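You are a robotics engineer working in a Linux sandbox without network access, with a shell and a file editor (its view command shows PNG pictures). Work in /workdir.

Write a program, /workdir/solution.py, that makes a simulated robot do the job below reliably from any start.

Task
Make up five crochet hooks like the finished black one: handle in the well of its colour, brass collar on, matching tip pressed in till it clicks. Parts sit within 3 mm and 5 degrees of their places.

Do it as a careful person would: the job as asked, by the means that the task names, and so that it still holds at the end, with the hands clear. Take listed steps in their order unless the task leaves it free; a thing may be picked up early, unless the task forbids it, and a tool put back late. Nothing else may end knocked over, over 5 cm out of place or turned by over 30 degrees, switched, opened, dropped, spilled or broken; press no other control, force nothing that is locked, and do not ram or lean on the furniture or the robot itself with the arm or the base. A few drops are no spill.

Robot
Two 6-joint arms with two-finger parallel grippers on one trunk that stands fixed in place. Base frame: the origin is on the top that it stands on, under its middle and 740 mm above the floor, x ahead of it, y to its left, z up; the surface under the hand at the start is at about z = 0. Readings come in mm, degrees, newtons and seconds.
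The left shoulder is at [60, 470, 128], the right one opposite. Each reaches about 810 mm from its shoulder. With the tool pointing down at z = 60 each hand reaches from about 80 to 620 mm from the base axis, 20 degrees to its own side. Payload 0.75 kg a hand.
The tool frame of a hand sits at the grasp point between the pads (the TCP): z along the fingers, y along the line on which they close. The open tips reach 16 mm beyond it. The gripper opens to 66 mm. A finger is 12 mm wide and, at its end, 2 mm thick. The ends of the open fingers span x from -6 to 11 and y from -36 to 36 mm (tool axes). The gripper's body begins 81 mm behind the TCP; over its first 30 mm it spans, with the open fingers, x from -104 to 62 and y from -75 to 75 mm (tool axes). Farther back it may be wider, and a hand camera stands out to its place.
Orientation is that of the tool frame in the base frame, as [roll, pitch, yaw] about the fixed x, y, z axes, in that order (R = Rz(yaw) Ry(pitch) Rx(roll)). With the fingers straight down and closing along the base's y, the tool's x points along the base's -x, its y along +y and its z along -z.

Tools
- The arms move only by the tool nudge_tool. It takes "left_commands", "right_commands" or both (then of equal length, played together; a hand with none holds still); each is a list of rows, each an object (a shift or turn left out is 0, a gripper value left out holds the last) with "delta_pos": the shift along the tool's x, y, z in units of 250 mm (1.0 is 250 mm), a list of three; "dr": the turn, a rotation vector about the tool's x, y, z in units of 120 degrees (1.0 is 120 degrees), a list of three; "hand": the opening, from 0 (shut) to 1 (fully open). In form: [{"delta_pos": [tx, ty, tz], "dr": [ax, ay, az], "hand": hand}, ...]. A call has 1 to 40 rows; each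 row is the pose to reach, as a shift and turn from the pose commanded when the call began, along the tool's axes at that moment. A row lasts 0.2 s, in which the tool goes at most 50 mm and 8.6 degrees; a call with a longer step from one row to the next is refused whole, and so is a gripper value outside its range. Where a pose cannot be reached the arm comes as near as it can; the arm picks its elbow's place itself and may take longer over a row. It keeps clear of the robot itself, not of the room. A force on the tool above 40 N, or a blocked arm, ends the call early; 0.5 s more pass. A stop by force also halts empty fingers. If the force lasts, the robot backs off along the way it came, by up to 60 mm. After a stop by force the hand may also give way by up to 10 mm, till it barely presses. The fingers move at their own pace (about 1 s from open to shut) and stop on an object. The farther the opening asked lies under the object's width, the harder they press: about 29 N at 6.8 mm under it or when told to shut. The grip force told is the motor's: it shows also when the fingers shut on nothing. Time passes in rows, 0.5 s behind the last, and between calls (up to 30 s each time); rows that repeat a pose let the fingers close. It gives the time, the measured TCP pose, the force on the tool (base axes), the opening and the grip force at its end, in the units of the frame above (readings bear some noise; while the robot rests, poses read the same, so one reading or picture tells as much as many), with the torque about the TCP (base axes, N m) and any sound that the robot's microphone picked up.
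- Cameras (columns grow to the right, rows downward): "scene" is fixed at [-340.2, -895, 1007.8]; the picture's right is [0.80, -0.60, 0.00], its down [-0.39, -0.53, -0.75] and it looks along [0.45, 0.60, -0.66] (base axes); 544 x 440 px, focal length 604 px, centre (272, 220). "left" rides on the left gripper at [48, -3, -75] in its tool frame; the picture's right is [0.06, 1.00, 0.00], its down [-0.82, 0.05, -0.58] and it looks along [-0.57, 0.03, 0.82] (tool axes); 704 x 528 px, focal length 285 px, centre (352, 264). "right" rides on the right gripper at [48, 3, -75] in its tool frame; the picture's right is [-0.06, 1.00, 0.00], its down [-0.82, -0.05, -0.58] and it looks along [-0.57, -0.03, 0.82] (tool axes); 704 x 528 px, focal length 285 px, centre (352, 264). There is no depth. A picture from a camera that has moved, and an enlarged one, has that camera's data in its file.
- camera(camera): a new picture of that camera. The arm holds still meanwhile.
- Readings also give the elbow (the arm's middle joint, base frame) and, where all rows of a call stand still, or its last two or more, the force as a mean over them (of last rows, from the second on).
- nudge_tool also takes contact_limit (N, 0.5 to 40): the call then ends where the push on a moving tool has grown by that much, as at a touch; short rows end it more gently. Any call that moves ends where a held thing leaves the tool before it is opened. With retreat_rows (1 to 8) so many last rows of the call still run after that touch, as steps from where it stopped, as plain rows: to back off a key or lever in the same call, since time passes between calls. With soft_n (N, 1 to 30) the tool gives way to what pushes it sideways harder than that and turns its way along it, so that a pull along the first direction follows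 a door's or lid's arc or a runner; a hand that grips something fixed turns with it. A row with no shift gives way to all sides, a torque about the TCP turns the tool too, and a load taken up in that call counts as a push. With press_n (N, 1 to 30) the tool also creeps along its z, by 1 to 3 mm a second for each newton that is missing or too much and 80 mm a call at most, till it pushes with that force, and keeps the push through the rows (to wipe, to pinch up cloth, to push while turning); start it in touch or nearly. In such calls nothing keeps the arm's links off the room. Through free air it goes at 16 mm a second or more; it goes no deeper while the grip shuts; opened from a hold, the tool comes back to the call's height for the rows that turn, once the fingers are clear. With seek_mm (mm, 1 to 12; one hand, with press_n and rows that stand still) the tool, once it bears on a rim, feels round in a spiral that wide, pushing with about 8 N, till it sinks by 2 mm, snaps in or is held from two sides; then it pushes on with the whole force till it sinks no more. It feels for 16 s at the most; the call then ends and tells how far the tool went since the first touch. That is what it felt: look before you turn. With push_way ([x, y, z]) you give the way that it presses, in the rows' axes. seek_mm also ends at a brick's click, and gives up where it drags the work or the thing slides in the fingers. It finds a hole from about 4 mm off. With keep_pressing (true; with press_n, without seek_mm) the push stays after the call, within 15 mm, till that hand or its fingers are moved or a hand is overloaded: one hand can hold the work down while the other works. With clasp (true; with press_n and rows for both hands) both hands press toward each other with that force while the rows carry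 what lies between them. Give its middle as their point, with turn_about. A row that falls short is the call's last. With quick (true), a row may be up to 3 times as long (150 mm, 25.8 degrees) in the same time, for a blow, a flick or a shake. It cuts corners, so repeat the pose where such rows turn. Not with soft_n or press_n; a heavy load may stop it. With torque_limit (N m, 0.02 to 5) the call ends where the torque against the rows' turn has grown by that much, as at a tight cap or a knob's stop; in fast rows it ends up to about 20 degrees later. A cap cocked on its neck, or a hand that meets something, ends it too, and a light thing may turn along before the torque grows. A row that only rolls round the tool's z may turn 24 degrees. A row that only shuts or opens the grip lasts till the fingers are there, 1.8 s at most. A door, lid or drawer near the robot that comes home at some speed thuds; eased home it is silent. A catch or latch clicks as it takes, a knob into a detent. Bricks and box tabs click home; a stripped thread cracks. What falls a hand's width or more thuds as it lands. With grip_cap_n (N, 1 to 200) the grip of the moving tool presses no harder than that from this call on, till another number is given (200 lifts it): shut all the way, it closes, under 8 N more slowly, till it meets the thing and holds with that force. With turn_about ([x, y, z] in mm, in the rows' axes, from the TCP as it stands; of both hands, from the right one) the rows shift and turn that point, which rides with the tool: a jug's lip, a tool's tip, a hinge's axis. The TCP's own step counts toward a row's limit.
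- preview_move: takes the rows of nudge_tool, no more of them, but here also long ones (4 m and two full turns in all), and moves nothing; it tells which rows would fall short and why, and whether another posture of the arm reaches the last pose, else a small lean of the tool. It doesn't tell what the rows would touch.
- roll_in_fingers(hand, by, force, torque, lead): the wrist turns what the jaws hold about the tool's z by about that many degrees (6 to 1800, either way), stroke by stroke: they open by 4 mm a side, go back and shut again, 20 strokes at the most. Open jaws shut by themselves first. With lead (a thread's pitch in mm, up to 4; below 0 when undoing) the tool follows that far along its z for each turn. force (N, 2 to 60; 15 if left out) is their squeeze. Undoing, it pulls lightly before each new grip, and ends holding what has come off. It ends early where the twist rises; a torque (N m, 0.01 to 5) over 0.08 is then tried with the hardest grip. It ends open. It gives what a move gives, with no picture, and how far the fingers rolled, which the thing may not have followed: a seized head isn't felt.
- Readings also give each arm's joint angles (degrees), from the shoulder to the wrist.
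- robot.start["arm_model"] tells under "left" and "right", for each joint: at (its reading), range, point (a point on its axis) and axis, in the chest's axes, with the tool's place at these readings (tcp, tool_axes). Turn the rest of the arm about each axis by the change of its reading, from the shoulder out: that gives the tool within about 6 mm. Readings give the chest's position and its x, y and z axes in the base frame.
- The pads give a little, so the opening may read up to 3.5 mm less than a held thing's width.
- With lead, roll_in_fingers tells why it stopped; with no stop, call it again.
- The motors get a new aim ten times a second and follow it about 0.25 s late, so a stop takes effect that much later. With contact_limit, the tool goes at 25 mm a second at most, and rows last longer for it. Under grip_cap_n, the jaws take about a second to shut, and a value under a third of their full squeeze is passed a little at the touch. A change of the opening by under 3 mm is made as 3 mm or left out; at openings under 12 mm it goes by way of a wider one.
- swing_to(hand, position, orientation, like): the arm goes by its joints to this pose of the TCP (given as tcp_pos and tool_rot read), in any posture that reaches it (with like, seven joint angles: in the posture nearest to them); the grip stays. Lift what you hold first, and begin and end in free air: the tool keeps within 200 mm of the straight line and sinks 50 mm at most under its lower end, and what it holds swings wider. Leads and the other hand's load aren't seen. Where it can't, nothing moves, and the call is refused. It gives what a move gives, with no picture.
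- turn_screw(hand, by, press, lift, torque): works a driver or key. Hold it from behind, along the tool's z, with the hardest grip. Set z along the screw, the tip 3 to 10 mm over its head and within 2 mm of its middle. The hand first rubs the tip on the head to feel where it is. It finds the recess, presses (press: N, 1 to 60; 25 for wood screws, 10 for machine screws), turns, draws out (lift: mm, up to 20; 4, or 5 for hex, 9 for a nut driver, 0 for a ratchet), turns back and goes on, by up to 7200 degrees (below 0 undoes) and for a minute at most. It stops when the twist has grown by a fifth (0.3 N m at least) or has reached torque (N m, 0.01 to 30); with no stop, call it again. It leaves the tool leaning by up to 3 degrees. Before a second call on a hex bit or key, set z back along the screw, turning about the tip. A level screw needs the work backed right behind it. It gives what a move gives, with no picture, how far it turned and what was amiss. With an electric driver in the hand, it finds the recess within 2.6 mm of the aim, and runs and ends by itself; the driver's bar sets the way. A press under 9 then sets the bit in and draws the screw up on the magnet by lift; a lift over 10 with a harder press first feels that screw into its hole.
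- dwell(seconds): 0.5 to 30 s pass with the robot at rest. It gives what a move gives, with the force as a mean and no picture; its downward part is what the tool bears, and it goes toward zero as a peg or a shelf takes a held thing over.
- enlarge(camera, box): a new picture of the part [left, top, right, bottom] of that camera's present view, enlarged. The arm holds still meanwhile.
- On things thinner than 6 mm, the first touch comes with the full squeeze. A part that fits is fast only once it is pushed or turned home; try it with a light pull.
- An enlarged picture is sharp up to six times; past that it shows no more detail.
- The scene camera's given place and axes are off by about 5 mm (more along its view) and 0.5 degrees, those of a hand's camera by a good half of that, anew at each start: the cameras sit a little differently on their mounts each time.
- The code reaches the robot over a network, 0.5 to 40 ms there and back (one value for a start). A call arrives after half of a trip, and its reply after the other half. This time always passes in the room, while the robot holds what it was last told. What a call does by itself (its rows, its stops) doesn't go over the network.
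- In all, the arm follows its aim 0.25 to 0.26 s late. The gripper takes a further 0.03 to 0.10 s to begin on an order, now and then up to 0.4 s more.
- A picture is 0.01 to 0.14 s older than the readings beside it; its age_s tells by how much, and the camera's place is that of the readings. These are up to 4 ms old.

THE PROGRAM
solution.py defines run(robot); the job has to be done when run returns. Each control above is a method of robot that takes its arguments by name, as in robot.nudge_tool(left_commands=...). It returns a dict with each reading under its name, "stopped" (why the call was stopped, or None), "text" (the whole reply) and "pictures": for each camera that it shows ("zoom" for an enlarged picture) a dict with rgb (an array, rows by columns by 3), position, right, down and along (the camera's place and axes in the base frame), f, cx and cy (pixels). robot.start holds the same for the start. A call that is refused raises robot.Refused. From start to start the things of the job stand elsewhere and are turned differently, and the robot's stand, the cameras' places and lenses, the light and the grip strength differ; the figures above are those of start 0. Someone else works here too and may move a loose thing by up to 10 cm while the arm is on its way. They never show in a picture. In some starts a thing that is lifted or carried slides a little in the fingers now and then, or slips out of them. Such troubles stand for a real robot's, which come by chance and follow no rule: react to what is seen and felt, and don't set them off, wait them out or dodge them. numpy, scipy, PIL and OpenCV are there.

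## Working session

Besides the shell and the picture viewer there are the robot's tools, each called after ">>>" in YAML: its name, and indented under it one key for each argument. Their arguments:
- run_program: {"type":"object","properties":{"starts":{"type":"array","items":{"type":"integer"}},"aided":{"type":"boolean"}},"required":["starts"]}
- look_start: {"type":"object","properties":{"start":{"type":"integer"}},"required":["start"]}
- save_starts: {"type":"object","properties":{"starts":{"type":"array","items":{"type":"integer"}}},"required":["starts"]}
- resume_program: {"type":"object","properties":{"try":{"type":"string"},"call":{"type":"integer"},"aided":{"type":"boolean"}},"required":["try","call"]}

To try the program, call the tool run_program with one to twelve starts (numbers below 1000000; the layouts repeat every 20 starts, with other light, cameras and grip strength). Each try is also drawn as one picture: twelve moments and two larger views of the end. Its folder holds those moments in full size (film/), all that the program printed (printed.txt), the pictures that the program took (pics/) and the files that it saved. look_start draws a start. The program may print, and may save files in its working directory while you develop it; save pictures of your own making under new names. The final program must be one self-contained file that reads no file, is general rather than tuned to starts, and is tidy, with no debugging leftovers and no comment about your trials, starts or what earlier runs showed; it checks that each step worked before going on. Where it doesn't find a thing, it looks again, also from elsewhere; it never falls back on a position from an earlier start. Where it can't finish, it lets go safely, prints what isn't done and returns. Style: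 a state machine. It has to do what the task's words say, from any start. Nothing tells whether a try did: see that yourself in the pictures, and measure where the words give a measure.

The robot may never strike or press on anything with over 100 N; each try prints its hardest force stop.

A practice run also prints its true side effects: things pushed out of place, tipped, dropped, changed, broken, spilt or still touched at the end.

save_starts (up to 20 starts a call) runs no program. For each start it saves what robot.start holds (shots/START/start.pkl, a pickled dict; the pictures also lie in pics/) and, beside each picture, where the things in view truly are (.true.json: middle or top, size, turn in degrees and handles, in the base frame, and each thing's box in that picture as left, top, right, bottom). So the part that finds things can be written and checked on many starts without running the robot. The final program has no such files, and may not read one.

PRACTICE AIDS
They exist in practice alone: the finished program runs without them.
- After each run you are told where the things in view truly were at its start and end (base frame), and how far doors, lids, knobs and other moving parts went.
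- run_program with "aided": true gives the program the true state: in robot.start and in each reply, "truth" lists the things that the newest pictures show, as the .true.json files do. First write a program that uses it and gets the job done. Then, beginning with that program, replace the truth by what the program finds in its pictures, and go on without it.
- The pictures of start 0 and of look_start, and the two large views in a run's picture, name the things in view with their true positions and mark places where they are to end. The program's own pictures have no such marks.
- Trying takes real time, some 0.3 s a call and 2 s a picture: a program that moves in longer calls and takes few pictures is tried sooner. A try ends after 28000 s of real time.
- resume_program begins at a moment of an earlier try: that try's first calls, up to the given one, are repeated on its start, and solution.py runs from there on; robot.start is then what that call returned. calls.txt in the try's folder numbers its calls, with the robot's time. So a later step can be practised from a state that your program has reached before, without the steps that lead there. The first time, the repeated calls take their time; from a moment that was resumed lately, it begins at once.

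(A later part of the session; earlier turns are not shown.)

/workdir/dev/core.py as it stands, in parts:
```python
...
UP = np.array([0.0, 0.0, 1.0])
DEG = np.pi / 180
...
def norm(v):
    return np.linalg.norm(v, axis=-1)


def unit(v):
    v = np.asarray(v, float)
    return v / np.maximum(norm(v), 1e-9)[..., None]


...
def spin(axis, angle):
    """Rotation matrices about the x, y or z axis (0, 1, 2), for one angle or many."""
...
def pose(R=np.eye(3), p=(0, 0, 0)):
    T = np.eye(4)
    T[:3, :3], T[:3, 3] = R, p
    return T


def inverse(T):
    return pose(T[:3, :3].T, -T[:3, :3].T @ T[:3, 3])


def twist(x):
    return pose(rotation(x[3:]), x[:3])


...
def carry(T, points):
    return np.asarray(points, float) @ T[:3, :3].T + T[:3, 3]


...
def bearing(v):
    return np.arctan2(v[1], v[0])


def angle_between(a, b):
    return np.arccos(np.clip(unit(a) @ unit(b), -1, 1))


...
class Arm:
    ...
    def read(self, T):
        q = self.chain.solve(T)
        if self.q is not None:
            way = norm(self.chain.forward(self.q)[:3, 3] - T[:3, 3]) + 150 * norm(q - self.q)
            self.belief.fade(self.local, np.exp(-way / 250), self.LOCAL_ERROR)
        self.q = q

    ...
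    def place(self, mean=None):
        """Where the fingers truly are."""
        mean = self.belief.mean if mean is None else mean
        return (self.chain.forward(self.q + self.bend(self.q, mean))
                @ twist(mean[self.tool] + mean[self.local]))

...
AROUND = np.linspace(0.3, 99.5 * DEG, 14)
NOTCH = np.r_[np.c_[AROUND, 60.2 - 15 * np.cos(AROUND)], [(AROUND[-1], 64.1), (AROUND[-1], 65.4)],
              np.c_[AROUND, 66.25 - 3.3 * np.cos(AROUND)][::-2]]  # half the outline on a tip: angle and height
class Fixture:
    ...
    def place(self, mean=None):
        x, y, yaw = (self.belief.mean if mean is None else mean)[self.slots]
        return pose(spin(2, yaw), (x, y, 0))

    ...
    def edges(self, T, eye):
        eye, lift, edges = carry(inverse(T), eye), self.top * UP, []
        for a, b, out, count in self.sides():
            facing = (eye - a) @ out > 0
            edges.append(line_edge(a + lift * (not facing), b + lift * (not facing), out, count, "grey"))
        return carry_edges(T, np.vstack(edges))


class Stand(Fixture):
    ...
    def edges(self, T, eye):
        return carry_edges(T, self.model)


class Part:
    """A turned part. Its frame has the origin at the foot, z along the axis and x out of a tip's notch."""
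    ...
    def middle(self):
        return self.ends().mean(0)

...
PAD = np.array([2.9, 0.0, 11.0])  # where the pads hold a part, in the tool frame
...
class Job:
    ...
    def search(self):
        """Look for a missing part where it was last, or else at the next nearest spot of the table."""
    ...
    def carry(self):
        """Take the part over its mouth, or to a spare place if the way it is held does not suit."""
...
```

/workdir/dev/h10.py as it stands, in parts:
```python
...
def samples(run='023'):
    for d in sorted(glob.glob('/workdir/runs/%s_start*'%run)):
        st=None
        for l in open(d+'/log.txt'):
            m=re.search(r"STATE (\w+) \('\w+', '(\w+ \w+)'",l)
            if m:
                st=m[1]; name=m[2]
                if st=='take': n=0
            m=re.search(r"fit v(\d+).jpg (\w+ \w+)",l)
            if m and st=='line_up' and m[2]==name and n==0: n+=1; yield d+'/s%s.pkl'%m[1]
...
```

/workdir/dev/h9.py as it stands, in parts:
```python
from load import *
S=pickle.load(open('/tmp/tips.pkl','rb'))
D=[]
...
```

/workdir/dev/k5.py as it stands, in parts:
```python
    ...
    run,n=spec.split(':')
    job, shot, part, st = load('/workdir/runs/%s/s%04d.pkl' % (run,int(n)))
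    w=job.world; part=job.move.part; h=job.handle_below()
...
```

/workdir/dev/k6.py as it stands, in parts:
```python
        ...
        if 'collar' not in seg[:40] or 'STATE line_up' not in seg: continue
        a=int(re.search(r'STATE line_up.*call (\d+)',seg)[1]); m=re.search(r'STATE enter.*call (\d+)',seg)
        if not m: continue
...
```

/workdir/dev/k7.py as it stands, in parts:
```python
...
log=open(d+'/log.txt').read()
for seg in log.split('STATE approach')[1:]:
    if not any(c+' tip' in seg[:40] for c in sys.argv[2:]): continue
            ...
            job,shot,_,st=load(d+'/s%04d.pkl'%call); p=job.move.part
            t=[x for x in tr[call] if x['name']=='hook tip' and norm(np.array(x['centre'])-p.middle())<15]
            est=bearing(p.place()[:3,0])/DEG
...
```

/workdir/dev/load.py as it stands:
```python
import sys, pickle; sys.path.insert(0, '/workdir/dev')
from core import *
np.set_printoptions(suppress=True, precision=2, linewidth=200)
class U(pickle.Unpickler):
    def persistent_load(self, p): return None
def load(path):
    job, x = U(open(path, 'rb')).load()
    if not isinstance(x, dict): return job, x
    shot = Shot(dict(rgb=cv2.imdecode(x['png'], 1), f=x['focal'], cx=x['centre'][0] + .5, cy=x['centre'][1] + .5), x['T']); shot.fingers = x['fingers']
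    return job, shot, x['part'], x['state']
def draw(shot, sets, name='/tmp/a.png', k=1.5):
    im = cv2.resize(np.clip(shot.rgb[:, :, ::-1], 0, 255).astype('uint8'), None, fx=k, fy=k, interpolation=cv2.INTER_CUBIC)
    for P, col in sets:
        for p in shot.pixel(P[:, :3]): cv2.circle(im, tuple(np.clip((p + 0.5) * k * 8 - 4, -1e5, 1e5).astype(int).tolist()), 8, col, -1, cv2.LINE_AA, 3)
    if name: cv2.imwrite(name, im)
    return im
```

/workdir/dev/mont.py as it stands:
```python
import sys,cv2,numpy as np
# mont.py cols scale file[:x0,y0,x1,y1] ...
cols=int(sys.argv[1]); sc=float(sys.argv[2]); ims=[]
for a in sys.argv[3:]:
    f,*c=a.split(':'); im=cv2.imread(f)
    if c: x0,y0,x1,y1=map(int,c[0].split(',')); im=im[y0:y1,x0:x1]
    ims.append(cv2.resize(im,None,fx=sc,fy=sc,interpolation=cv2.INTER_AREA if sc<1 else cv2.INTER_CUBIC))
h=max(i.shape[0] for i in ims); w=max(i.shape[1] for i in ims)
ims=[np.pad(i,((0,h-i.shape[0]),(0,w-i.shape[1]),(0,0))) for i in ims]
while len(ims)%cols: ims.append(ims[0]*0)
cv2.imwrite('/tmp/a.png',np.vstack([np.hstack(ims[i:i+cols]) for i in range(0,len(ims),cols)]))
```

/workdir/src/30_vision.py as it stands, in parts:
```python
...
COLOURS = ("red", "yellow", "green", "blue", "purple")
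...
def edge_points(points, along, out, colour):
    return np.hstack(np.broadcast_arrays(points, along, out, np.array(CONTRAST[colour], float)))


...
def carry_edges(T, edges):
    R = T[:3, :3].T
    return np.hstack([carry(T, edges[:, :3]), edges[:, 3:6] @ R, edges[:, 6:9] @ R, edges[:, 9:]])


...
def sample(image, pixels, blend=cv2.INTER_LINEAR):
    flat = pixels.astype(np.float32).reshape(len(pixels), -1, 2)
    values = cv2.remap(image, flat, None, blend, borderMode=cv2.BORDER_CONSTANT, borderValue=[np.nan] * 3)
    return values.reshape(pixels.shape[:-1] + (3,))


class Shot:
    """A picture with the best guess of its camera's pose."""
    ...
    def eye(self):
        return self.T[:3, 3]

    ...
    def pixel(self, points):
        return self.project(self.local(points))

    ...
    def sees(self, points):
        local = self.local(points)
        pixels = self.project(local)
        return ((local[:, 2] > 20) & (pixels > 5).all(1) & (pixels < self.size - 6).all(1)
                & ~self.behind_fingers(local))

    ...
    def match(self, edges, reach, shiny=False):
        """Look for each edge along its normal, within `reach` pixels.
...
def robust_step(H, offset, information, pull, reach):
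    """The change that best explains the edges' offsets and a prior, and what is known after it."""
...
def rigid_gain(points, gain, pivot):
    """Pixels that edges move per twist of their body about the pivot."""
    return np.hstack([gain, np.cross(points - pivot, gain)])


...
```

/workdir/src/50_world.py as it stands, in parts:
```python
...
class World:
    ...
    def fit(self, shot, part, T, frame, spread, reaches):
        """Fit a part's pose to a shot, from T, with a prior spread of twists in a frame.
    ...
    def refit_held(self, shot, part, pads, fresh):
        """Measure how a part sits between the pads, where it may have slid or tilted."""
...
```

```bash
cd /workdir/dev; cat > k8.py <<'E'
from load import *
import sys
ims=[]
for spec in sys.argv[1:]:
    run,n=spec.split(':'); n=int(n)
    tr=dict(pickle.load(open('/workdir/runs/%s/truth.pkl'%run,'rb')))
    job, shot, part, st = load('/workdir/runs/%s/s%04d.pkl' % (run,n))
    w=job.world; p=job.move.part
    w.refit_held(shot,p,p.holder.place()@pose(p=PAD),False)
    t=[x for x in tr[n] if x['name']=='hook tip' and norm(np.array(x['centre'])-p.middle())<15][0]
    T=p.place()@pose(spin(2,t['yaw']*DEG-bearing(p.place()[:3,0])))
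    a,h=np.r_[NOTCH,NOTCH*[-1,1]].T; r=p.width/2
    P=carry(T,np.c_[r*np.cos(a),r*np.sin(a),h]); P=P[np.cos(a-bearing(carry(inverse(T),shot.eye)))>0]
    k=4.
    im=draw(shot,[(P,(0,255,0)),(p.edges(T,shot.eye),(255,255,0))],None,k=k)
    u=(shot.pixel(carry(T,58*UP))*k).astype(int)
    im=np.pad(im,((700,700),(400,400),(0,0)))
    ims.append(np.clip(im[u[1]+700-420:u[1]+700+500,u[0]+400-190:u[0]+400+190]*1.5,0,255))
cv2.imwrite('/tmp/a.png',np.hstack(ims))
E
python3 k8.py 025_start1017:561 025_start1017:564 025_start1011:680 025_start1013:724
```

```text
[ WARN:0@0.842] global loadsave.cpp:1063 imwrite_ Unsupported depth image for selected encoder is fallbacked to CV_8U.
```

View /tmp/a.png

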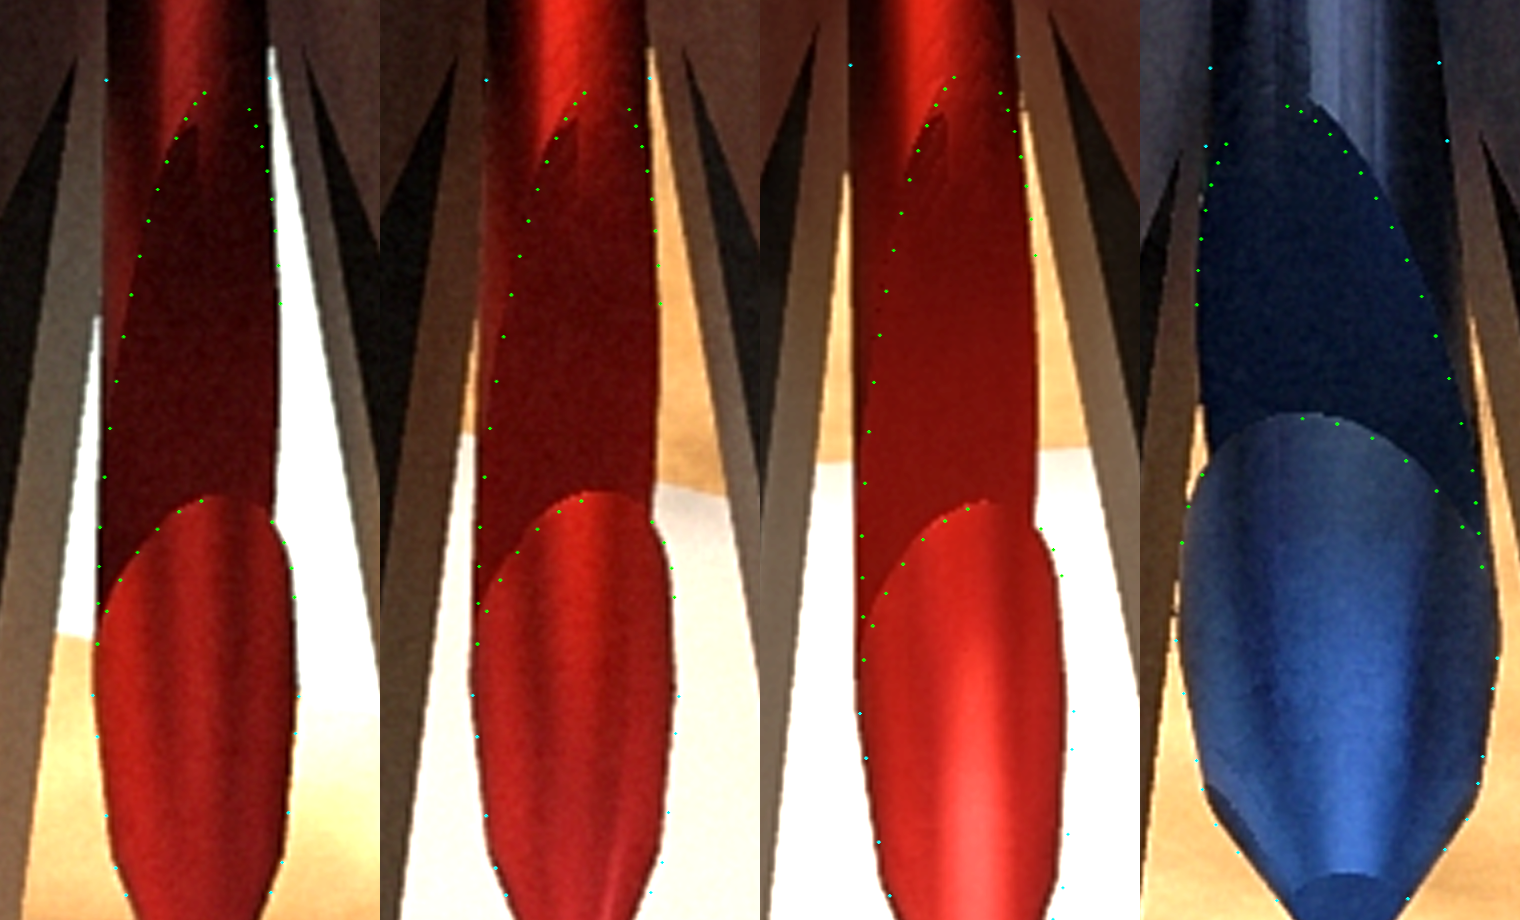

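```bash
cd /workdir/dev; cat > k9.py <<'E'
from load import *
import sys,re,glob,os
data=[]
for d in sorted(glob.glob('/workdir/runs/02[45]_start*')):
    tr=dict(pickle.load(open(d+'/truth.pkl','rb')))
    call=None
    for l in open(d+'/log.txt'):
        m=re.search(r'fit v(\d+).jpg \w+ tip',l)
        if m: call=int(m[1])
        if l.strip().startswith('notch'):
            job,shot,_,st=load(d+'/s%04d.pkl'%call); p=job.move.part; w=job.world
            w.refit_held(shot,p,p.holder.place()@pose(p=PAD),st=='take')
            t=[x for x in tr[call] if x['name']=='hook tip' and norm(np.array(x['centre'])-p.middle())<15]
            if t: data.append((d[-4:],call,p.colour,p.place(),t[0],shot.T,shot.focal,shot.centre,shot.fingers,cv2.imencode('.png',shot.rgb.astype('uint8'))[1]))
pickle.dump(data,open('/tmp/tips.pkl','wb')); print(len(data))
E
python3 k9.py; cat > k10.py <<'E'
from load import *
import sys
data=pickle.load(open('/tmp/tips.pkl','rb'))
def lip(r,A=66.25,B=3.3,colour='light'):
    a=np.linspace(-95,95,31)*DEG; R=spin(2,a)
    return edge_points(r*R[...,0]+(A-B*np.cos(a))[:,None]*UP, unit(r*R[...,1]+B*np.sin(a)[:,None]*UP), -UP, colour)
res=[]
rng=np.random.default_rng(0)
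for run,call,colour,T0,t,ST,f,c,fing,png in data:
    shot=Shot(dict(rgb=cv2.imdecode(png,1),f=f,cx=c[0]+.5,cy=c[1]+.5),ST); shot.fingers=fing
    tip=Part('tip',colour); r=tip.width/2
    T=T0@pose(spin(2,t['yaw']*DEG-bearing(T0[:3,0])+rng.choice([-8,8])*DEG))
    frame=T@pose(p=45*UP); change=np.zeros(6); info=np.diag(1/np.square([.5,.5,1,.01,.01,.3])); F=T
    for reach in (6,4,2,2):
        view=carry(inverse(F),shot.eye); l=lip(r); l=l[l[:,:2]@unit(view[:2])>0.35*r]
        e=tip.edges(F,shot.eye); e=e[shot.sees(e[:,:3])]; n=len(e)
        e=np.vstack([e,carry_edges(F,l)])
        off,seen,gain=shot.match(e,reach)
        H=rigid_gain(e[:,:3],gain,carry(frame,change[:3]))@np.kron(np.eye(2),frame[:3,:3])
        step,tot=robust_step(H[seen],off[seen],info,-change,reach); change=change+step
        F=frame@twist(change)@inverse(frame)@T
    good=seen&(np.abs(off-H@step)<1)
    err=(bearing(F[:3,0])/DEG-t['yaw']+180)%360-180
    res.append((colour,bearing(view)/DEG,err,good[n:].mean(),len(e)-n,np.sqrt(np.linalg.inv(tot)[5,5])/DEG,run,call,change[2]))
for col in COLOURS:
    print(col,' '.join('%d:%.0f%s'%(r[1],r[2],'' if r[3]>.6 else '(%.1f)'%r[3]) for r in sorted(res,key=lambda r:r[1]) if r[0]==col))
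print(np.std([r[2] for r in res if r[3]>.6]), np.mean([r[5] for r in res]), np.mean([r[8] for r in res]))
E
python3 k10.py
```

```text
153
red -164:44 -158:37 -120:-7(0.4) -68:5(0.4) -67:3(0.2) -65:3 -64:2(0.4) -64:17(0.1) -64:4(0.6) -64:1(0.4) -63:2(0.5) -61:0(0.4) -61:-8(0.2) -60:-2(0.4) -60:-1(0.4) -59:11(0.2) -47:-1(0.3) -35:3(0.4) -33:2(0.6) -31:1(0.5) 14:-1(0.5) 16:-2(0.5) 21:-7(0.5) 26:2 26:1 26:1 27:1 27:0 27:0 27:2 28:0 28:-0 28:1 29:1(0.5) 29:-1 29:-0 30:-1
yellow -170:8(nan) -169:8(nan) -120:-6(0.1) -68:2(0.6) -67:3(0.4) -67:3(0.5) -67:3(0.6) -66:1(0.5) -66:1 -66:4 -65:1(0.5) -65:1(0.5) -65:2(0.5) -65:3(0.4) -64:2(0.5) -63:1(0.5) -62:-0(0.4) -62:-1(0.4) -61:1(0.5) -61:-0(0.5) -61:-1(0.4) -61:-1(0.4) -60:-0(0.5) -59:-2(0.5) 30:-2 30:-3 31:-4
green -134:6 -132:8(0.5) -117:-11(0.1) -67:2(0.5) -65:1(0.5) -65:-1 -64:1 -64:1 -64:0(0.4) -64:-0(0.4) -64:-0(0.4) -64:-1(0.4) -63:-0(0.2) -63:-0 -62:-3(0.5) -62:-2(0.6) -61:-3(0.4) -61:-2(0.6) -60:-2(0.6) -60:-1(0.4) -60:-2(0.5) -59:-2(0.5) -59:-3(0.4) -59:1(0.5) -59:0(0.5) -59:-2(0.6) -59:2(0.5) -57:-4(0.5) -57:-6(0.4) -54:-5 -54:-5 -53:-5 -53:-4 -45:2
blue -164:8(nan) -164:41 -109:-20(0.6) -65:1 -64:-2(0.5) -64:-3(0.4) -63:-3 -62:-1(0.6) -58:-6 -49:1 -49:1 -45:-1 -45:-1 -44:-2 -43:-3 -41:-6 -33:-0 -33:-1 -33:-0 -32:-1 41:4 42:1 43:1 44:-2 44:-0 44:-1
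purple -163:44 -162:42 -122:-5(0.4) -62:-1 -62:-1 -62:-2 -62:-3 -60:-3 -51:1 -51:0 -49:-2 -49:-0 -47:-0 -47:-1 -47:-2 -46:-2 -46:-1 -46:-2 -46:-2 -46:-2 -45:-1 -44:-3 -44:-2 -43:-2(0.6) -43:-5 -42:-3 39:0(0.6) 40:0 41:-2
10.625551569726838 2.0763243666571185 0.0844395259128423/workdir/dev/k10.py:24: RuntimeWarning: Mean of empty slice.
  res.append((colour,bearing(view)/DEG,err,good[n:].mean(),len(e)-n,np.sqrt(np.linalg.inv(tot)[5,5])/DEG,run,call,change[2]))
numpy/_core/_methods.py:144: RuntimeWarning: invalid value encountered in scalar divide
  ret = ret.dtype.type(ret / rcount)
```

```bash
cd /workdir/dev; cat > k11.py <<'E'
from load import *
import sys
data=pickle.load(open('/tmp/tips.pkl','rb'))
tiles={c:[] for c in COLOURS}
for run,call,colour,T0,t,ST,f,c,fing,png in data:
    shot=Shot(dict(rgb=cv2.imdecode(png,1),f=f,cx=c[0]+.5,cy=c[1]+.5),ST); shot.fingers=fing
    tip=Part('tip',colour); r=tip.width/2
    T=T0@pose(spin(2,t['yaw']*DEG-bearing(T0[:3,0])))
    frame=T@pose(p=45*UP); change=np.zeros(6); info=np.diag(1/np.square([.5,.5,1,.01,.01,.001])); F=T
    for reach in (6,4,2,2):
        e=tip.edges(F,shot.eye); e=e[shot.sees(e[:,:3])]
        off,seen,gain=shot.match(e,reach)
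        H=rigid_gain(e[:,:3],gain,carry(frame,change[:3]))@np.kron(np.eye(2),frame[:3,:3])
        step,tot=robust_step(H[seen],off[seen],info,-change,reach); change=change+step
        F=frame@twist(change)@inverse(frame)@T
    eye=bearing(carry(inverse(F),shot.eye))
    if abs(eye)>100*DEG: continue
    a,h=np.meshgrid(np.arange(-120,120,1.)*DEG,np.arange(70,55,-0.1))
    im=sample(shot.rgb,shot.pixel(carry(F,np.stack([r*np.cos(a),r*np.sin(a),h],-1))))
    im=np.nan_to_num(im); im*=120/np.percentile(im.max(-1),60); im[np.cos(a-eye)<0.05]=60
    im=np.clip(im,0,255)[...,::-1].astype('uint8').copy()
    for x in np.arange(-100,101,10): cv2.circle(im,(int(x+120),int(round((70-(66.25-3.3*np.cos(x*DEG)))*10))),0,(255,255,255),-1)
    tiles[colour].append((eye,im))
rows=[]
for c in COLOURS:
    L=sorted(tiles[c],key=lambda x:x[0]); idx=np.linspace(0,len(L)-1,5).astype(int)
    rows.append(np.hstack([L[i][1] for i in idx]))
cv2.imwrite('/tmp/a.png',cv2.resize(np.vstack(rows),None,fx=1.3,fy=1.3))
E
python3 k11.py
```

```text
(no output)
```

View /tmp/a.png

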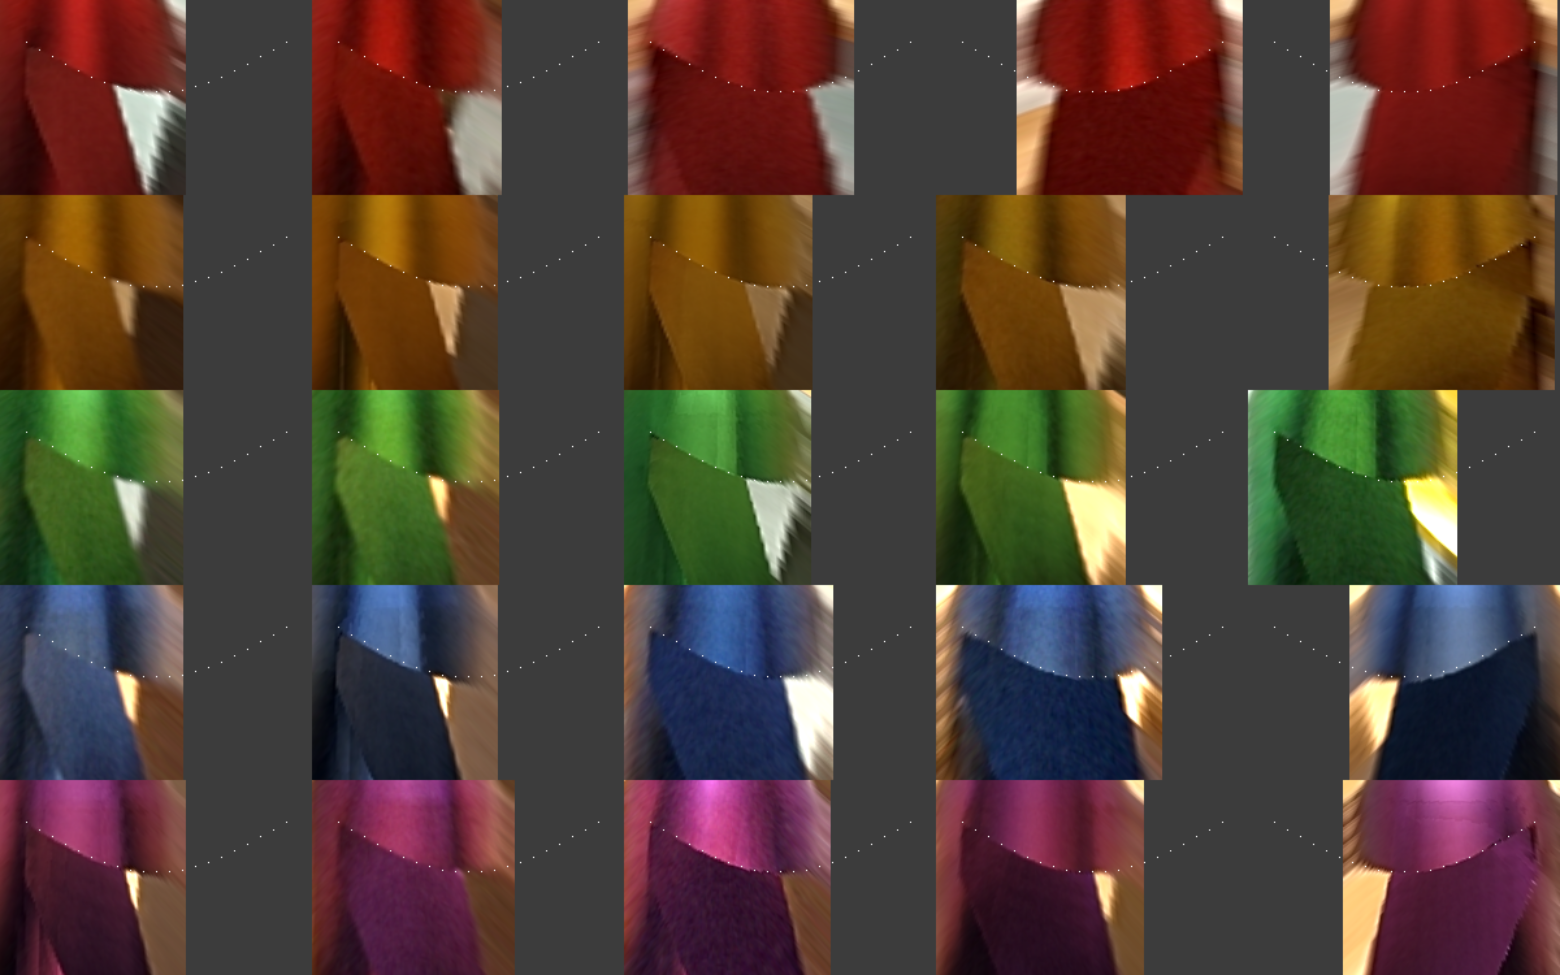

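```bash
cd /workdir/dev; cat > k12.py <<'E'
from load import *
import sys
data=pickle.load(open('/tmp/tips.pkl','rb'))
def score(shot,T,radius,turns,lifts,mode):
    eye=bearing(carry(inverse(T),shot.eye))
    across = unit(np.gradient(NOTCH * [radius, 1], axis=0)[:, ::-1] * [1, -1]) / [radius, 1]
    tones = []
    for gap in (-0.6, -0.2, 0.2, 0.6):
        half = NOTCH + gap * across
        angle, height = np.r_[half, half * [-1, 1]].T[..., None, None]
        angle, height = angle + turns[:, None], height + lifts
        points = np.stack(np.broadcast_arrays(radius * np.cos(angle), radius * np.sin(angle), height), -1)
        tones.append(np.log(sample(shot.rgb, shot.pixel(carry(T, points))) + 12))
    steps = norm(np.diff(tones, axis=0))
    sharp = np.nan_to_num(2.5 * steps[1] - 1.25 * (steps[0] + steps[2])).clip(0, 1)
    s=(sharp * np.clip(4 * np.cos(angle - eye) - 1, 0, 1)).sum(0).max(1)
    return turns[s.argmax()]
def outline(r,colour):
    a,h=AROUND,60.2-15*np.cos(AROUND); out=[]
    for s in (-1,1):
        R=spin(2,s*a); P=r*R[...,0]+h[:,None]*UP; t=unit(s*r*R[...,1]+15*np.sin(a)[:,None]*UP)
        out.append(edge_points(P,t,s*np.array([0,1.,0]),colour))
    return np.vstack(out)
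res=[]
rng=np.random.default_rng(0)
for run,call,colour,T0,t,ST,f,c,fing,png in data:
    shot=Shot(dict(rgb=cv2.imdecode(png,1),f=f,cx=c[0]+.5,cy=c[1]+.5),ST); shot.fingers=fing
    tip=Part('tip',colour); r=tip.width/2
    T=T0@pose(spin(2,t['yaw']*DEG-bearing(T0[:3,0])))
    turns=np.arange(-20,20,1.)*DEG
    e0=score(shot,T,r,turns,np.linspace(-1.5,1.5,7),0)/DEG
    frame=T@pose(p=45*UP); change=np.zeros(6); info=np.diag(1/np.square([.5,.5,1,.01,.01,.001])); F=T
    for reach in (6,4,2,2):
        e=tip.edges(F,shot.eye); e=e[shot.sees(e[:,:3])]
        off,seen,gain=shot.match(e,reach)
        H=rigid_gain(e[:,:3],gain,carry(frame,change[:3]))@np.kron(np.eye(2),frame[:3,:3])
        step,tot=robust_step(H[seen],off[seen],info,-change,reach); change=change+step
        F=frame@twist(change)@inverse(frame)@T
    e1=score(shot,F,r,turns,np.linspace(-1.5,1.5,7),0)/DEG
    e2=score(shot,F,r,turns,np.linspace(-.5,.5,5),0)/DEG
    # far edge
    T=F@pose(spin(2,e1*DEG)); frame=T@pose(p=45*UP); change=np.zeros(6); info=np.diag(1/np.square([.5,.5,1,.01,.01,.2])); G=T
    for reach in (4,3,2,2):
        view=carry(inverse(G),shot.eye); l=outline(r,colour)
        l=l[(l[:,:2]@unit(view[:2])<-0.15*r)&(l[:,2]<57)]
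        e=tip.edges(G,shot.eye); e=e[shot.sees(e[:,:3])]; n=len(e)
        e=np.vstack([e,carry_edges(G,l)])
        off,seen,gain=shot.match(e,reach)
        H=rigid_gain(e[:,:3],gain,carry(frame,change[:3]))@np.kron(np.eye(2),frame[:3,:3])
        step,tot=robust_step(H[seen],off[seen],info,-change,reach); change=change+step
        G=frame@twist(change)@inverse(frame)@T
    e3=(bearing(G[:3,0])/DEG-t['yaw']+180)%360-180
    if abs(bearing(view))<100*DEG: res.append((COLOURS.index(colour),bearing(view)/DEG,e0,e1,e2,e3,len(e)-n))
res=np.array(res)
for k in range(5):
  for lo,hi in((-100,-52),(-52,0),(0,100)):
    R=res[(res[:,0]==k)&(res[:,1]>lo)&(res[:,1]<=hi)]
    if len(R): print(COLOURS[k][:3],lo,len(R),'mean',R[:,2:].mean(0),'sd',R[:,2:6].std(0),'max',np.abs(R[:,2:6]).max(0))
print(np.sqrt((res[:,2:6]**2).mean(0)))
E
python3 k12.py
```

```text
red -100 11 mean [-0.73 -1.45 -1.73  0.14  6.36] sd [1.6  1.16 1.71 0.69] max [4.   4.   6.   1.18]
red -52 6 mean [-0.17 -1.83 -2.83  1.29  3.33] sd [2.19 1.77 0.69 1.22] max [4.   4.   4.   2.69]
red 0 17 mean [ 3.24  0.47  1.53 -0.05  0.82] sd [2.86 0.7  1.97 1.13] max [9.   1.   5.   2.56]
yel -100 21 mean [-0.24 -1.14 -1.86  0.73  6.62] sd [1.23 0.94 1.52 0.53] max [2.   2.   5.   2.27]
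yel 0 3 mean [3.33 2.   2.33 1.7  1.  ] sd [1.7  0.82 0.94 0.77] max [5.   3.   3.   2.77]
gre -100 30 mean [-0.87 -2.23 -1.8   2.    6.77] sd [2.28 1.8  1.56 2.03] max [4.   6.   4.   6.44]
gre -52 1 mean [ 1.    1.   -2.    1.86  4.  ] sd [0. 0. 0. 0.] max [1.   1.   2.   1.86]
blu -100 6 mean [-1.5  -2.67 -2.17  1.48  7.  ] sd [1.5  1.11 1.07 1.01] max [4.   4.   4.   3.33]
blu -52 11 mean [-3.73 -3.45 -3.09  0.45  3.27] sd [1.96 1.23 0.9  1.16] max [7.   6.   5.   2.25]
blu 0 6 mean [ 3.5   2.17  1.5  -0.92  3.83] sd [1.5  1.07 1.71 0.91] max [5.  4.  4.  2.2]
pur -100 5 mean [ 0.4  -1.6  -1.   -0.06  7.  ] sd [1.74 0.8  1.26 1.  ] max [3.   2.   2.   1.28]
pur -52 18 mean [-1.94 -2.56 -1.89 -0.19  4.33] sd [1.18 1.17 1.37 1.47] max [4.  5.  5.  3.7]
pur 0 3 mean [ 3.67  2.    2.   -0.15  3.  ] sd [0.47 1.41 1.41 0.79] max [4.   3.   3.   0.98]
[2.81 2.42 2.47 1.73]
```

```bash
cd /workdir/dev; cat > k13.py <<'E'
from load import *
import sys,re,glob,os
data=[]
for d in sorted(glob.glob('/workdir/runs/025_start*')):
    tr=dict(pickle.load(open(d+'/truth.pkl','rb')))
    log=open(d+'/log.txt').read()
    for seg in log.split('STATE approach')[1:]:
        if 'STATE enter' not in seg: continue
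        seg=seg[:seg.index('STATE enter')]; name=re.search(r"'(\w+ \w+)'",seg)[1]
        if 'tip' in name: continue
        calls=[];call=None
        for l in seg.split('\n'):
            m=re.search(r'fit v(\d+).jpg '+name,l)
            if m: call=int(m[1])
            if l.strip().startswith('held'): calls.append(call)
        row=[]
        for c in calls:
            job,shot,_,st=load(d+'/s%04d.pkl'%c); p=job.move.part; w=job.world
            w.refit_held(shot,p,p.holder.place()@pose(p=PAD),st=='take')
            t=[x for x in tr[c] if x['name'].split()[-1]==p.kind and norm(np.array(x['centre'])-p.middle())<15]
            if t: row.append((p.kind,p.colour,p.place(),p.holder.place(),t[0],shot.T,shot.focal,shot.centre,shot.fingers,cv2.imencode('.png',shot.rgb.astype('uint8'))[1].tobytes(),d[-4:],c))
        data.append(row)
pickle.dump(data,open('/tmp/held.pkl','wb')); print(len(data))
E
python3 k13.py; cat > k14.py <<'E'
from load import *
data=pickle.load(open('/tmp/held.pkl','rb'))
class W(World):
    def __init__(s): s.fixtures=[]
    def parts(s): return []
w=W(); out={'handle':[],'collar':[]}
for row in data:
    r=[]
    for kind,colour,T,tool,t,ST,f,c,fing,png,run,call in row:
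        shot=Shot(dict(rgb=cv2.imdecode(np.frombuffer(png,'uint8'),1),f=f,cx=c[0]+.5,cy=c[1]+.5),ST); shot.fingers=fing
        p=Part(kind,colour)
        spread = np.array([2, 0.5, 2, 0.01, {"handle": 0.08, "collar": 0.03, "tip": 0.04}[kind], 0.01])
        F,s,n=w.fit(shot,p,T,tool@pose(p=PAD),spread,(6,4,3))
        r.append(np.r_[tool[:3,:3].T@(F[:3,3]-T[:3,3]), angle_between(F[:3,2],T[:3,2])/DEG, s, t['centre'][2]-carry(F,p.length/2*UP)[2]])
    out[kind]+=r[1:]
for k,v in out.items():
    v=np.array(v); print(k,len(v),'mean',v.mean(0),'sd',v.std(0),'max',np.abs(v).max(0),'minshare',v[:,4].min())
E
python3 k14.py
```

```text
95
handle 110 mean [ 0.01  0.    0.09  0.12  0.98 -0.38] sd [0.08 0.1  0.23 0.12 0.03 0.59] max [0.28 0.42 1.87 0.66 1.   1.77] minshare 0.8780487804878049
collar 80 mean [0.04 0.01 0.02 0.27 0.97 0.74] sd [0.12 0.04 0.28 0.2  0.04 0.41] max [0.33 0.11 0.93 0.95 1.   1.57] minshare 0.8275862068965517
```

```bash
cd /workdir/dev; grep -n -B24 "TROUBLE the brass" ../runs/025_start1019/log.txt | grep -v "share 0.[0-5].*[1-9]\.[0-9]*\]$" | cut -c1-170 | head -24
```

```text
759-   STATE check ('right', 'brass collar') call 418
760-   fix right stand False 0.98 0.15 [ 335.48 -199.65   -2.03]
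761-   fit v0420.jpg brass collar share 0.59 44 bias 0.62 [-0.67  0.36 -0.03] [-0.43  1.36  0.  ]
762-   STATE choose ('right', 'brass collar') call 420
763-   plan right brass collar red 1.22 [ 0.2   0.05 -0.98]
764-   STATE approach ('right', 'brass collar') call 420
765-   travel right 626.0 [22.86 36.35]
766-    mv r t 615.7 n 27 at [ 264.24 -435.08   82.26] lag [-0.24  0.06 -0.26  0.25  0.33 -0.42] F [ 0.6 -1.2  7.3] w 34.6 0.0   
767-   fix right stand False 0.89 6.49 [ 335.48 -199.69   -2.03]
768-   fix right tip board False 1.0 7.68 [ 310.64 -534.17    1.5 ]
769-   fit v0423.jpg brass collar share 0.0 46 bias -0.52 [0. 0. 0.] [0. 0. 0.]
770-   fit v0423.jpg brass collar share 0.95 44 bias -0.0 [-0.46  1.01 -0.06] [ 0.33 -0.41 -0.  ]
771-   fit v0423.jpg brass collar share 0.49 37 bias -0.02 [-0.46  0.61 -0.11] [-0.05  0.43  7.9 ]
777-   fit v0423.jpg brass collar share 0.43 37 bias 0.08 [ 0.02  1.14 -0.08] [ 0.74 -0.43 -0.99]
779-   fit v0423.jpg brass collar share 0.58 38 bias -0.04 [0.06 1.54 0.18] [ 0.79  0.26 10.93]
782-   found brass collar [ 246.34 -513.37   25.  ] [-0.01 -0.01  1.  ] [1.25]
783:   TROUBLE the brass collar is not where it was
```

```bash
cd /workdir/dev; grep -n "found brass" ../runs/025_start1019/log.txt | cut -c1-120; sed -n 784,800p ../runs/025_start1019/log.txt | cut -c1-170; python3 mont.py 2 0.7 ../runs/025_start1019/v0423.jpg ../runs/025_start1019/v0010.jpg ../runs/025_start1019/v0420.jpg ../runs/025_start1019/v0426.jpg
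```

```text
67:   found brass collar [ 250.03 -622.93   25.  ] [-0. -0.  1.] [1.3, 1.3, 1.28, 1.28, 1.1]
72:   found brass collar [ 252.88 -574.81   25.  ] [-0.01 -0.    1.  ] [1.3, 1.28, 1.28, 1.1]
76:   found brass collar [ 255.66 -526.84   25.  ] [-0. -0.  1.] [1.28, 1.28, 1.1]
79:   found brass collar [ 258.51 -478.81   25.  ] [-0.01 -0.01  1.  ] [1.28, 1.1]
81:   found brass collar [ 261.41 -431.06   25.  ] [ 0. -0.  1.] [1.1]
782:   found brass collar [ 246.34 -513.37   25.  ] [-0.01 -0.01  1.  ] [1.25]
   STATE recover ('right', 'brass collar') call 423
    mv r t 620.0 n 9 at [ 263.34 -433.9   112.74] lag [-0.12  0.98  0.99  0.38 -0.39 -0.18] F [ 1.2  1.7 -9.4] w 34.6 0.0   
   STATE choose None call 424
   plan right brass collar red 1.19 [ 0.2  -0.05 -0.98]
   STATE approach ('right', 'brass collar') call 424
   travel right 147.4 [56.71 36.31]
    mv r t 623.4 n 11 at [ 246.59 -513.71   79.44] lag [-0.03  1.05 -0.11  0.21  0.05 -0.42] F [8.6 0.1 1.9] w 34.6 0.0   
   fix right tip board False 1.0 1.47 [ 311.79 -534.53    1.49]
   fit v0426.jpg brass collar share 0.89 45 bias -0.07 [-0.21  0.76 -0.14] [ 0.05 -0.55  0.  ]
    mv r t 625.5 n 7 at [ 246.5  -512.24   56.27] lag [ 0.09 -0.05 -0.14 -0.06  0.19  0.05] F [-1.2  2.2  6.4] w 34.6 0.0   
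   fix right tip board False 1.0 0.22 [ 311.54 -534.45    1.49]
   fit v0428.jpg brass collar share 0.93 45 bias -0.04 [-0.04  0.04  0.02] [ 0.44 -0.65 -0.  ]
    mv r t 627.7 n 8 at [ 245.7  -512.51   44.66] lag [ 0.28 -0.07 -0.11 -0.15  0.24  0.34] F [0.1 0.4 7.1] w 34.6 0.1   
   fix right tip board False 1.0 0.34 [ 311.56 -534.44    1.49]
   fit v0430.jpg brass collar share 0.91 45 bias -0.03 [ 0.16 -0.   -0.14] [ 0.05 -0.66  0.  ]
    mv r t 629.2 n 4 at [ 246.73 -513.09   38.17] lag [-0.03  0.22 -0.09  0.11  0.03 -0.33] F [-1.4  3.4  5.8] w 34.6 0.1   
   STATE take ('right', 'brass collar') call 431[ WARN:0@0.095] global loadsave.cpp:275 findDecoder imread_('../runs/025_start1019/v0010.jpg'): can't open/read file: check file path/integrity
Traceback (most recent call last):
  File "/workdir/dev/mont.py", line 7, in <module>
    ims.append(cv2.resize(im,None,fx=sc,fy=sc,interpolation=cv2.INTER_AREA if sc<1 else cv2.INTER_CUBIC))
               ~~~~~~~~~~^^^^^^^^^^^^^^^^^^^^^^^^^^^^^^^^^^^^^^^^^^^^^^^^^^^^^^^^^^^^^^^^^^^^^^^^^^^^^^^
cv2.error: OpenCV(4.12.0) /io/opencv/modules/imgproc/src/resize.cpp:4208: error: (-215:Assertion failed) !ssize.empty() in function 'resize'
```

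View /tmp/a.png

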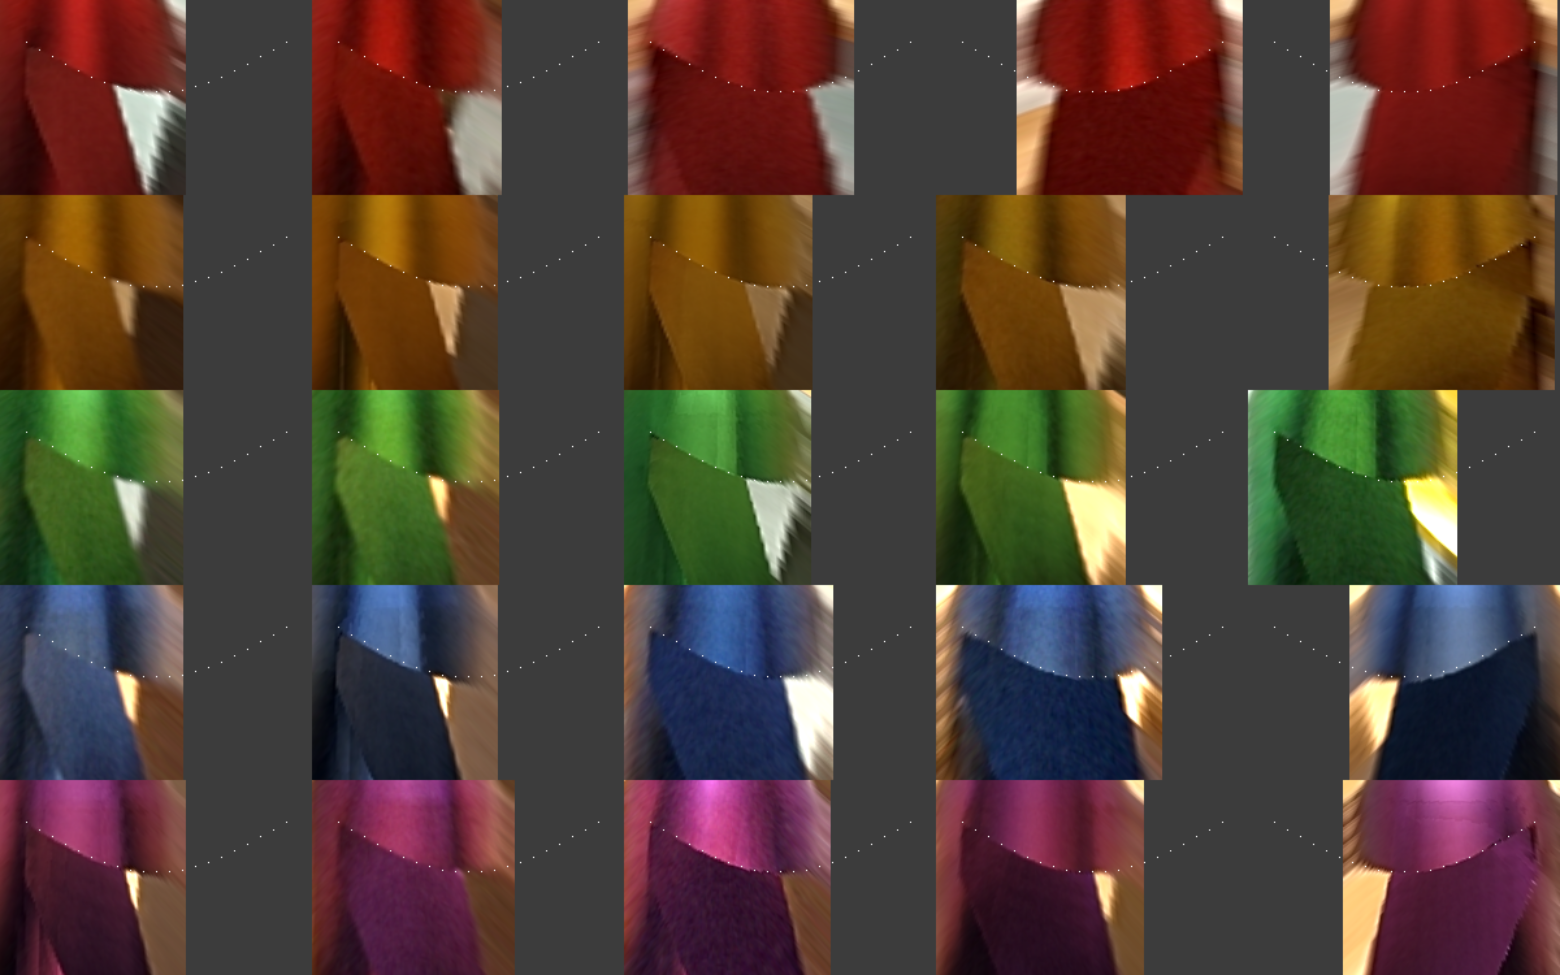

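```bash
cd /workdir/dev; rm /tmp/a.png; python3 - <<'E'
import pickle,glob,numpy as np
T=pickle.load(open('/workdir/runs/025_start1019/truth.pkl','rb'))
last=None
for c,t in T:
    cur=sorted((tuple(x['centre'][:2]),x['yaw']) for x in t if x['name']=='brass collar' and x['centre'][2]<30)
    if c>370 and c<432 and cur!=last and cur: print(c,cur); last=cur
E
grep -v "^ *mv\|fit v\|fix " ../runs/025_start1019/log.txt | awk '/call 38[0-9]/,/call 424/' | cut -c1-100 | grep STATE
```

```text
371 [((253.0, -483.0), -94.0), ((257.0, -435.0), -94.0)]
399 [((257.0, -435.0), -94.0)]
422 [((239.0, -514.0), -90.0)]
   STATE insert ('right', 'brass collar') call 381
   STATE release ('right', 'brass collar') call 384
   STATE check ('right', 'brass collar') call 387
   STATE choose ('right', 'brass collar') call 389
   STATE approach ('right', 'brass collar') call 389
   STATE take ('right', 'brass collar') call 397
   STATE carry ('right', 'brass collar') call 401
   STATE line_up ('right', 'brass collar') call 403
   STATE enter ('right', 'brass collar') call 411
   STATE insert ('right', 'brass collar') call 414
   STATE release ('right', 'brass collar') call 415
   STATE check ('right', 'brass collar') call 418
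   STATE choose ('right', 'brass collar') call 420
   STATE approach ('right', 'brass collar') call 420
   STATE recover ('right', 'brass collar') call 423
   STATE choose None call 424
```

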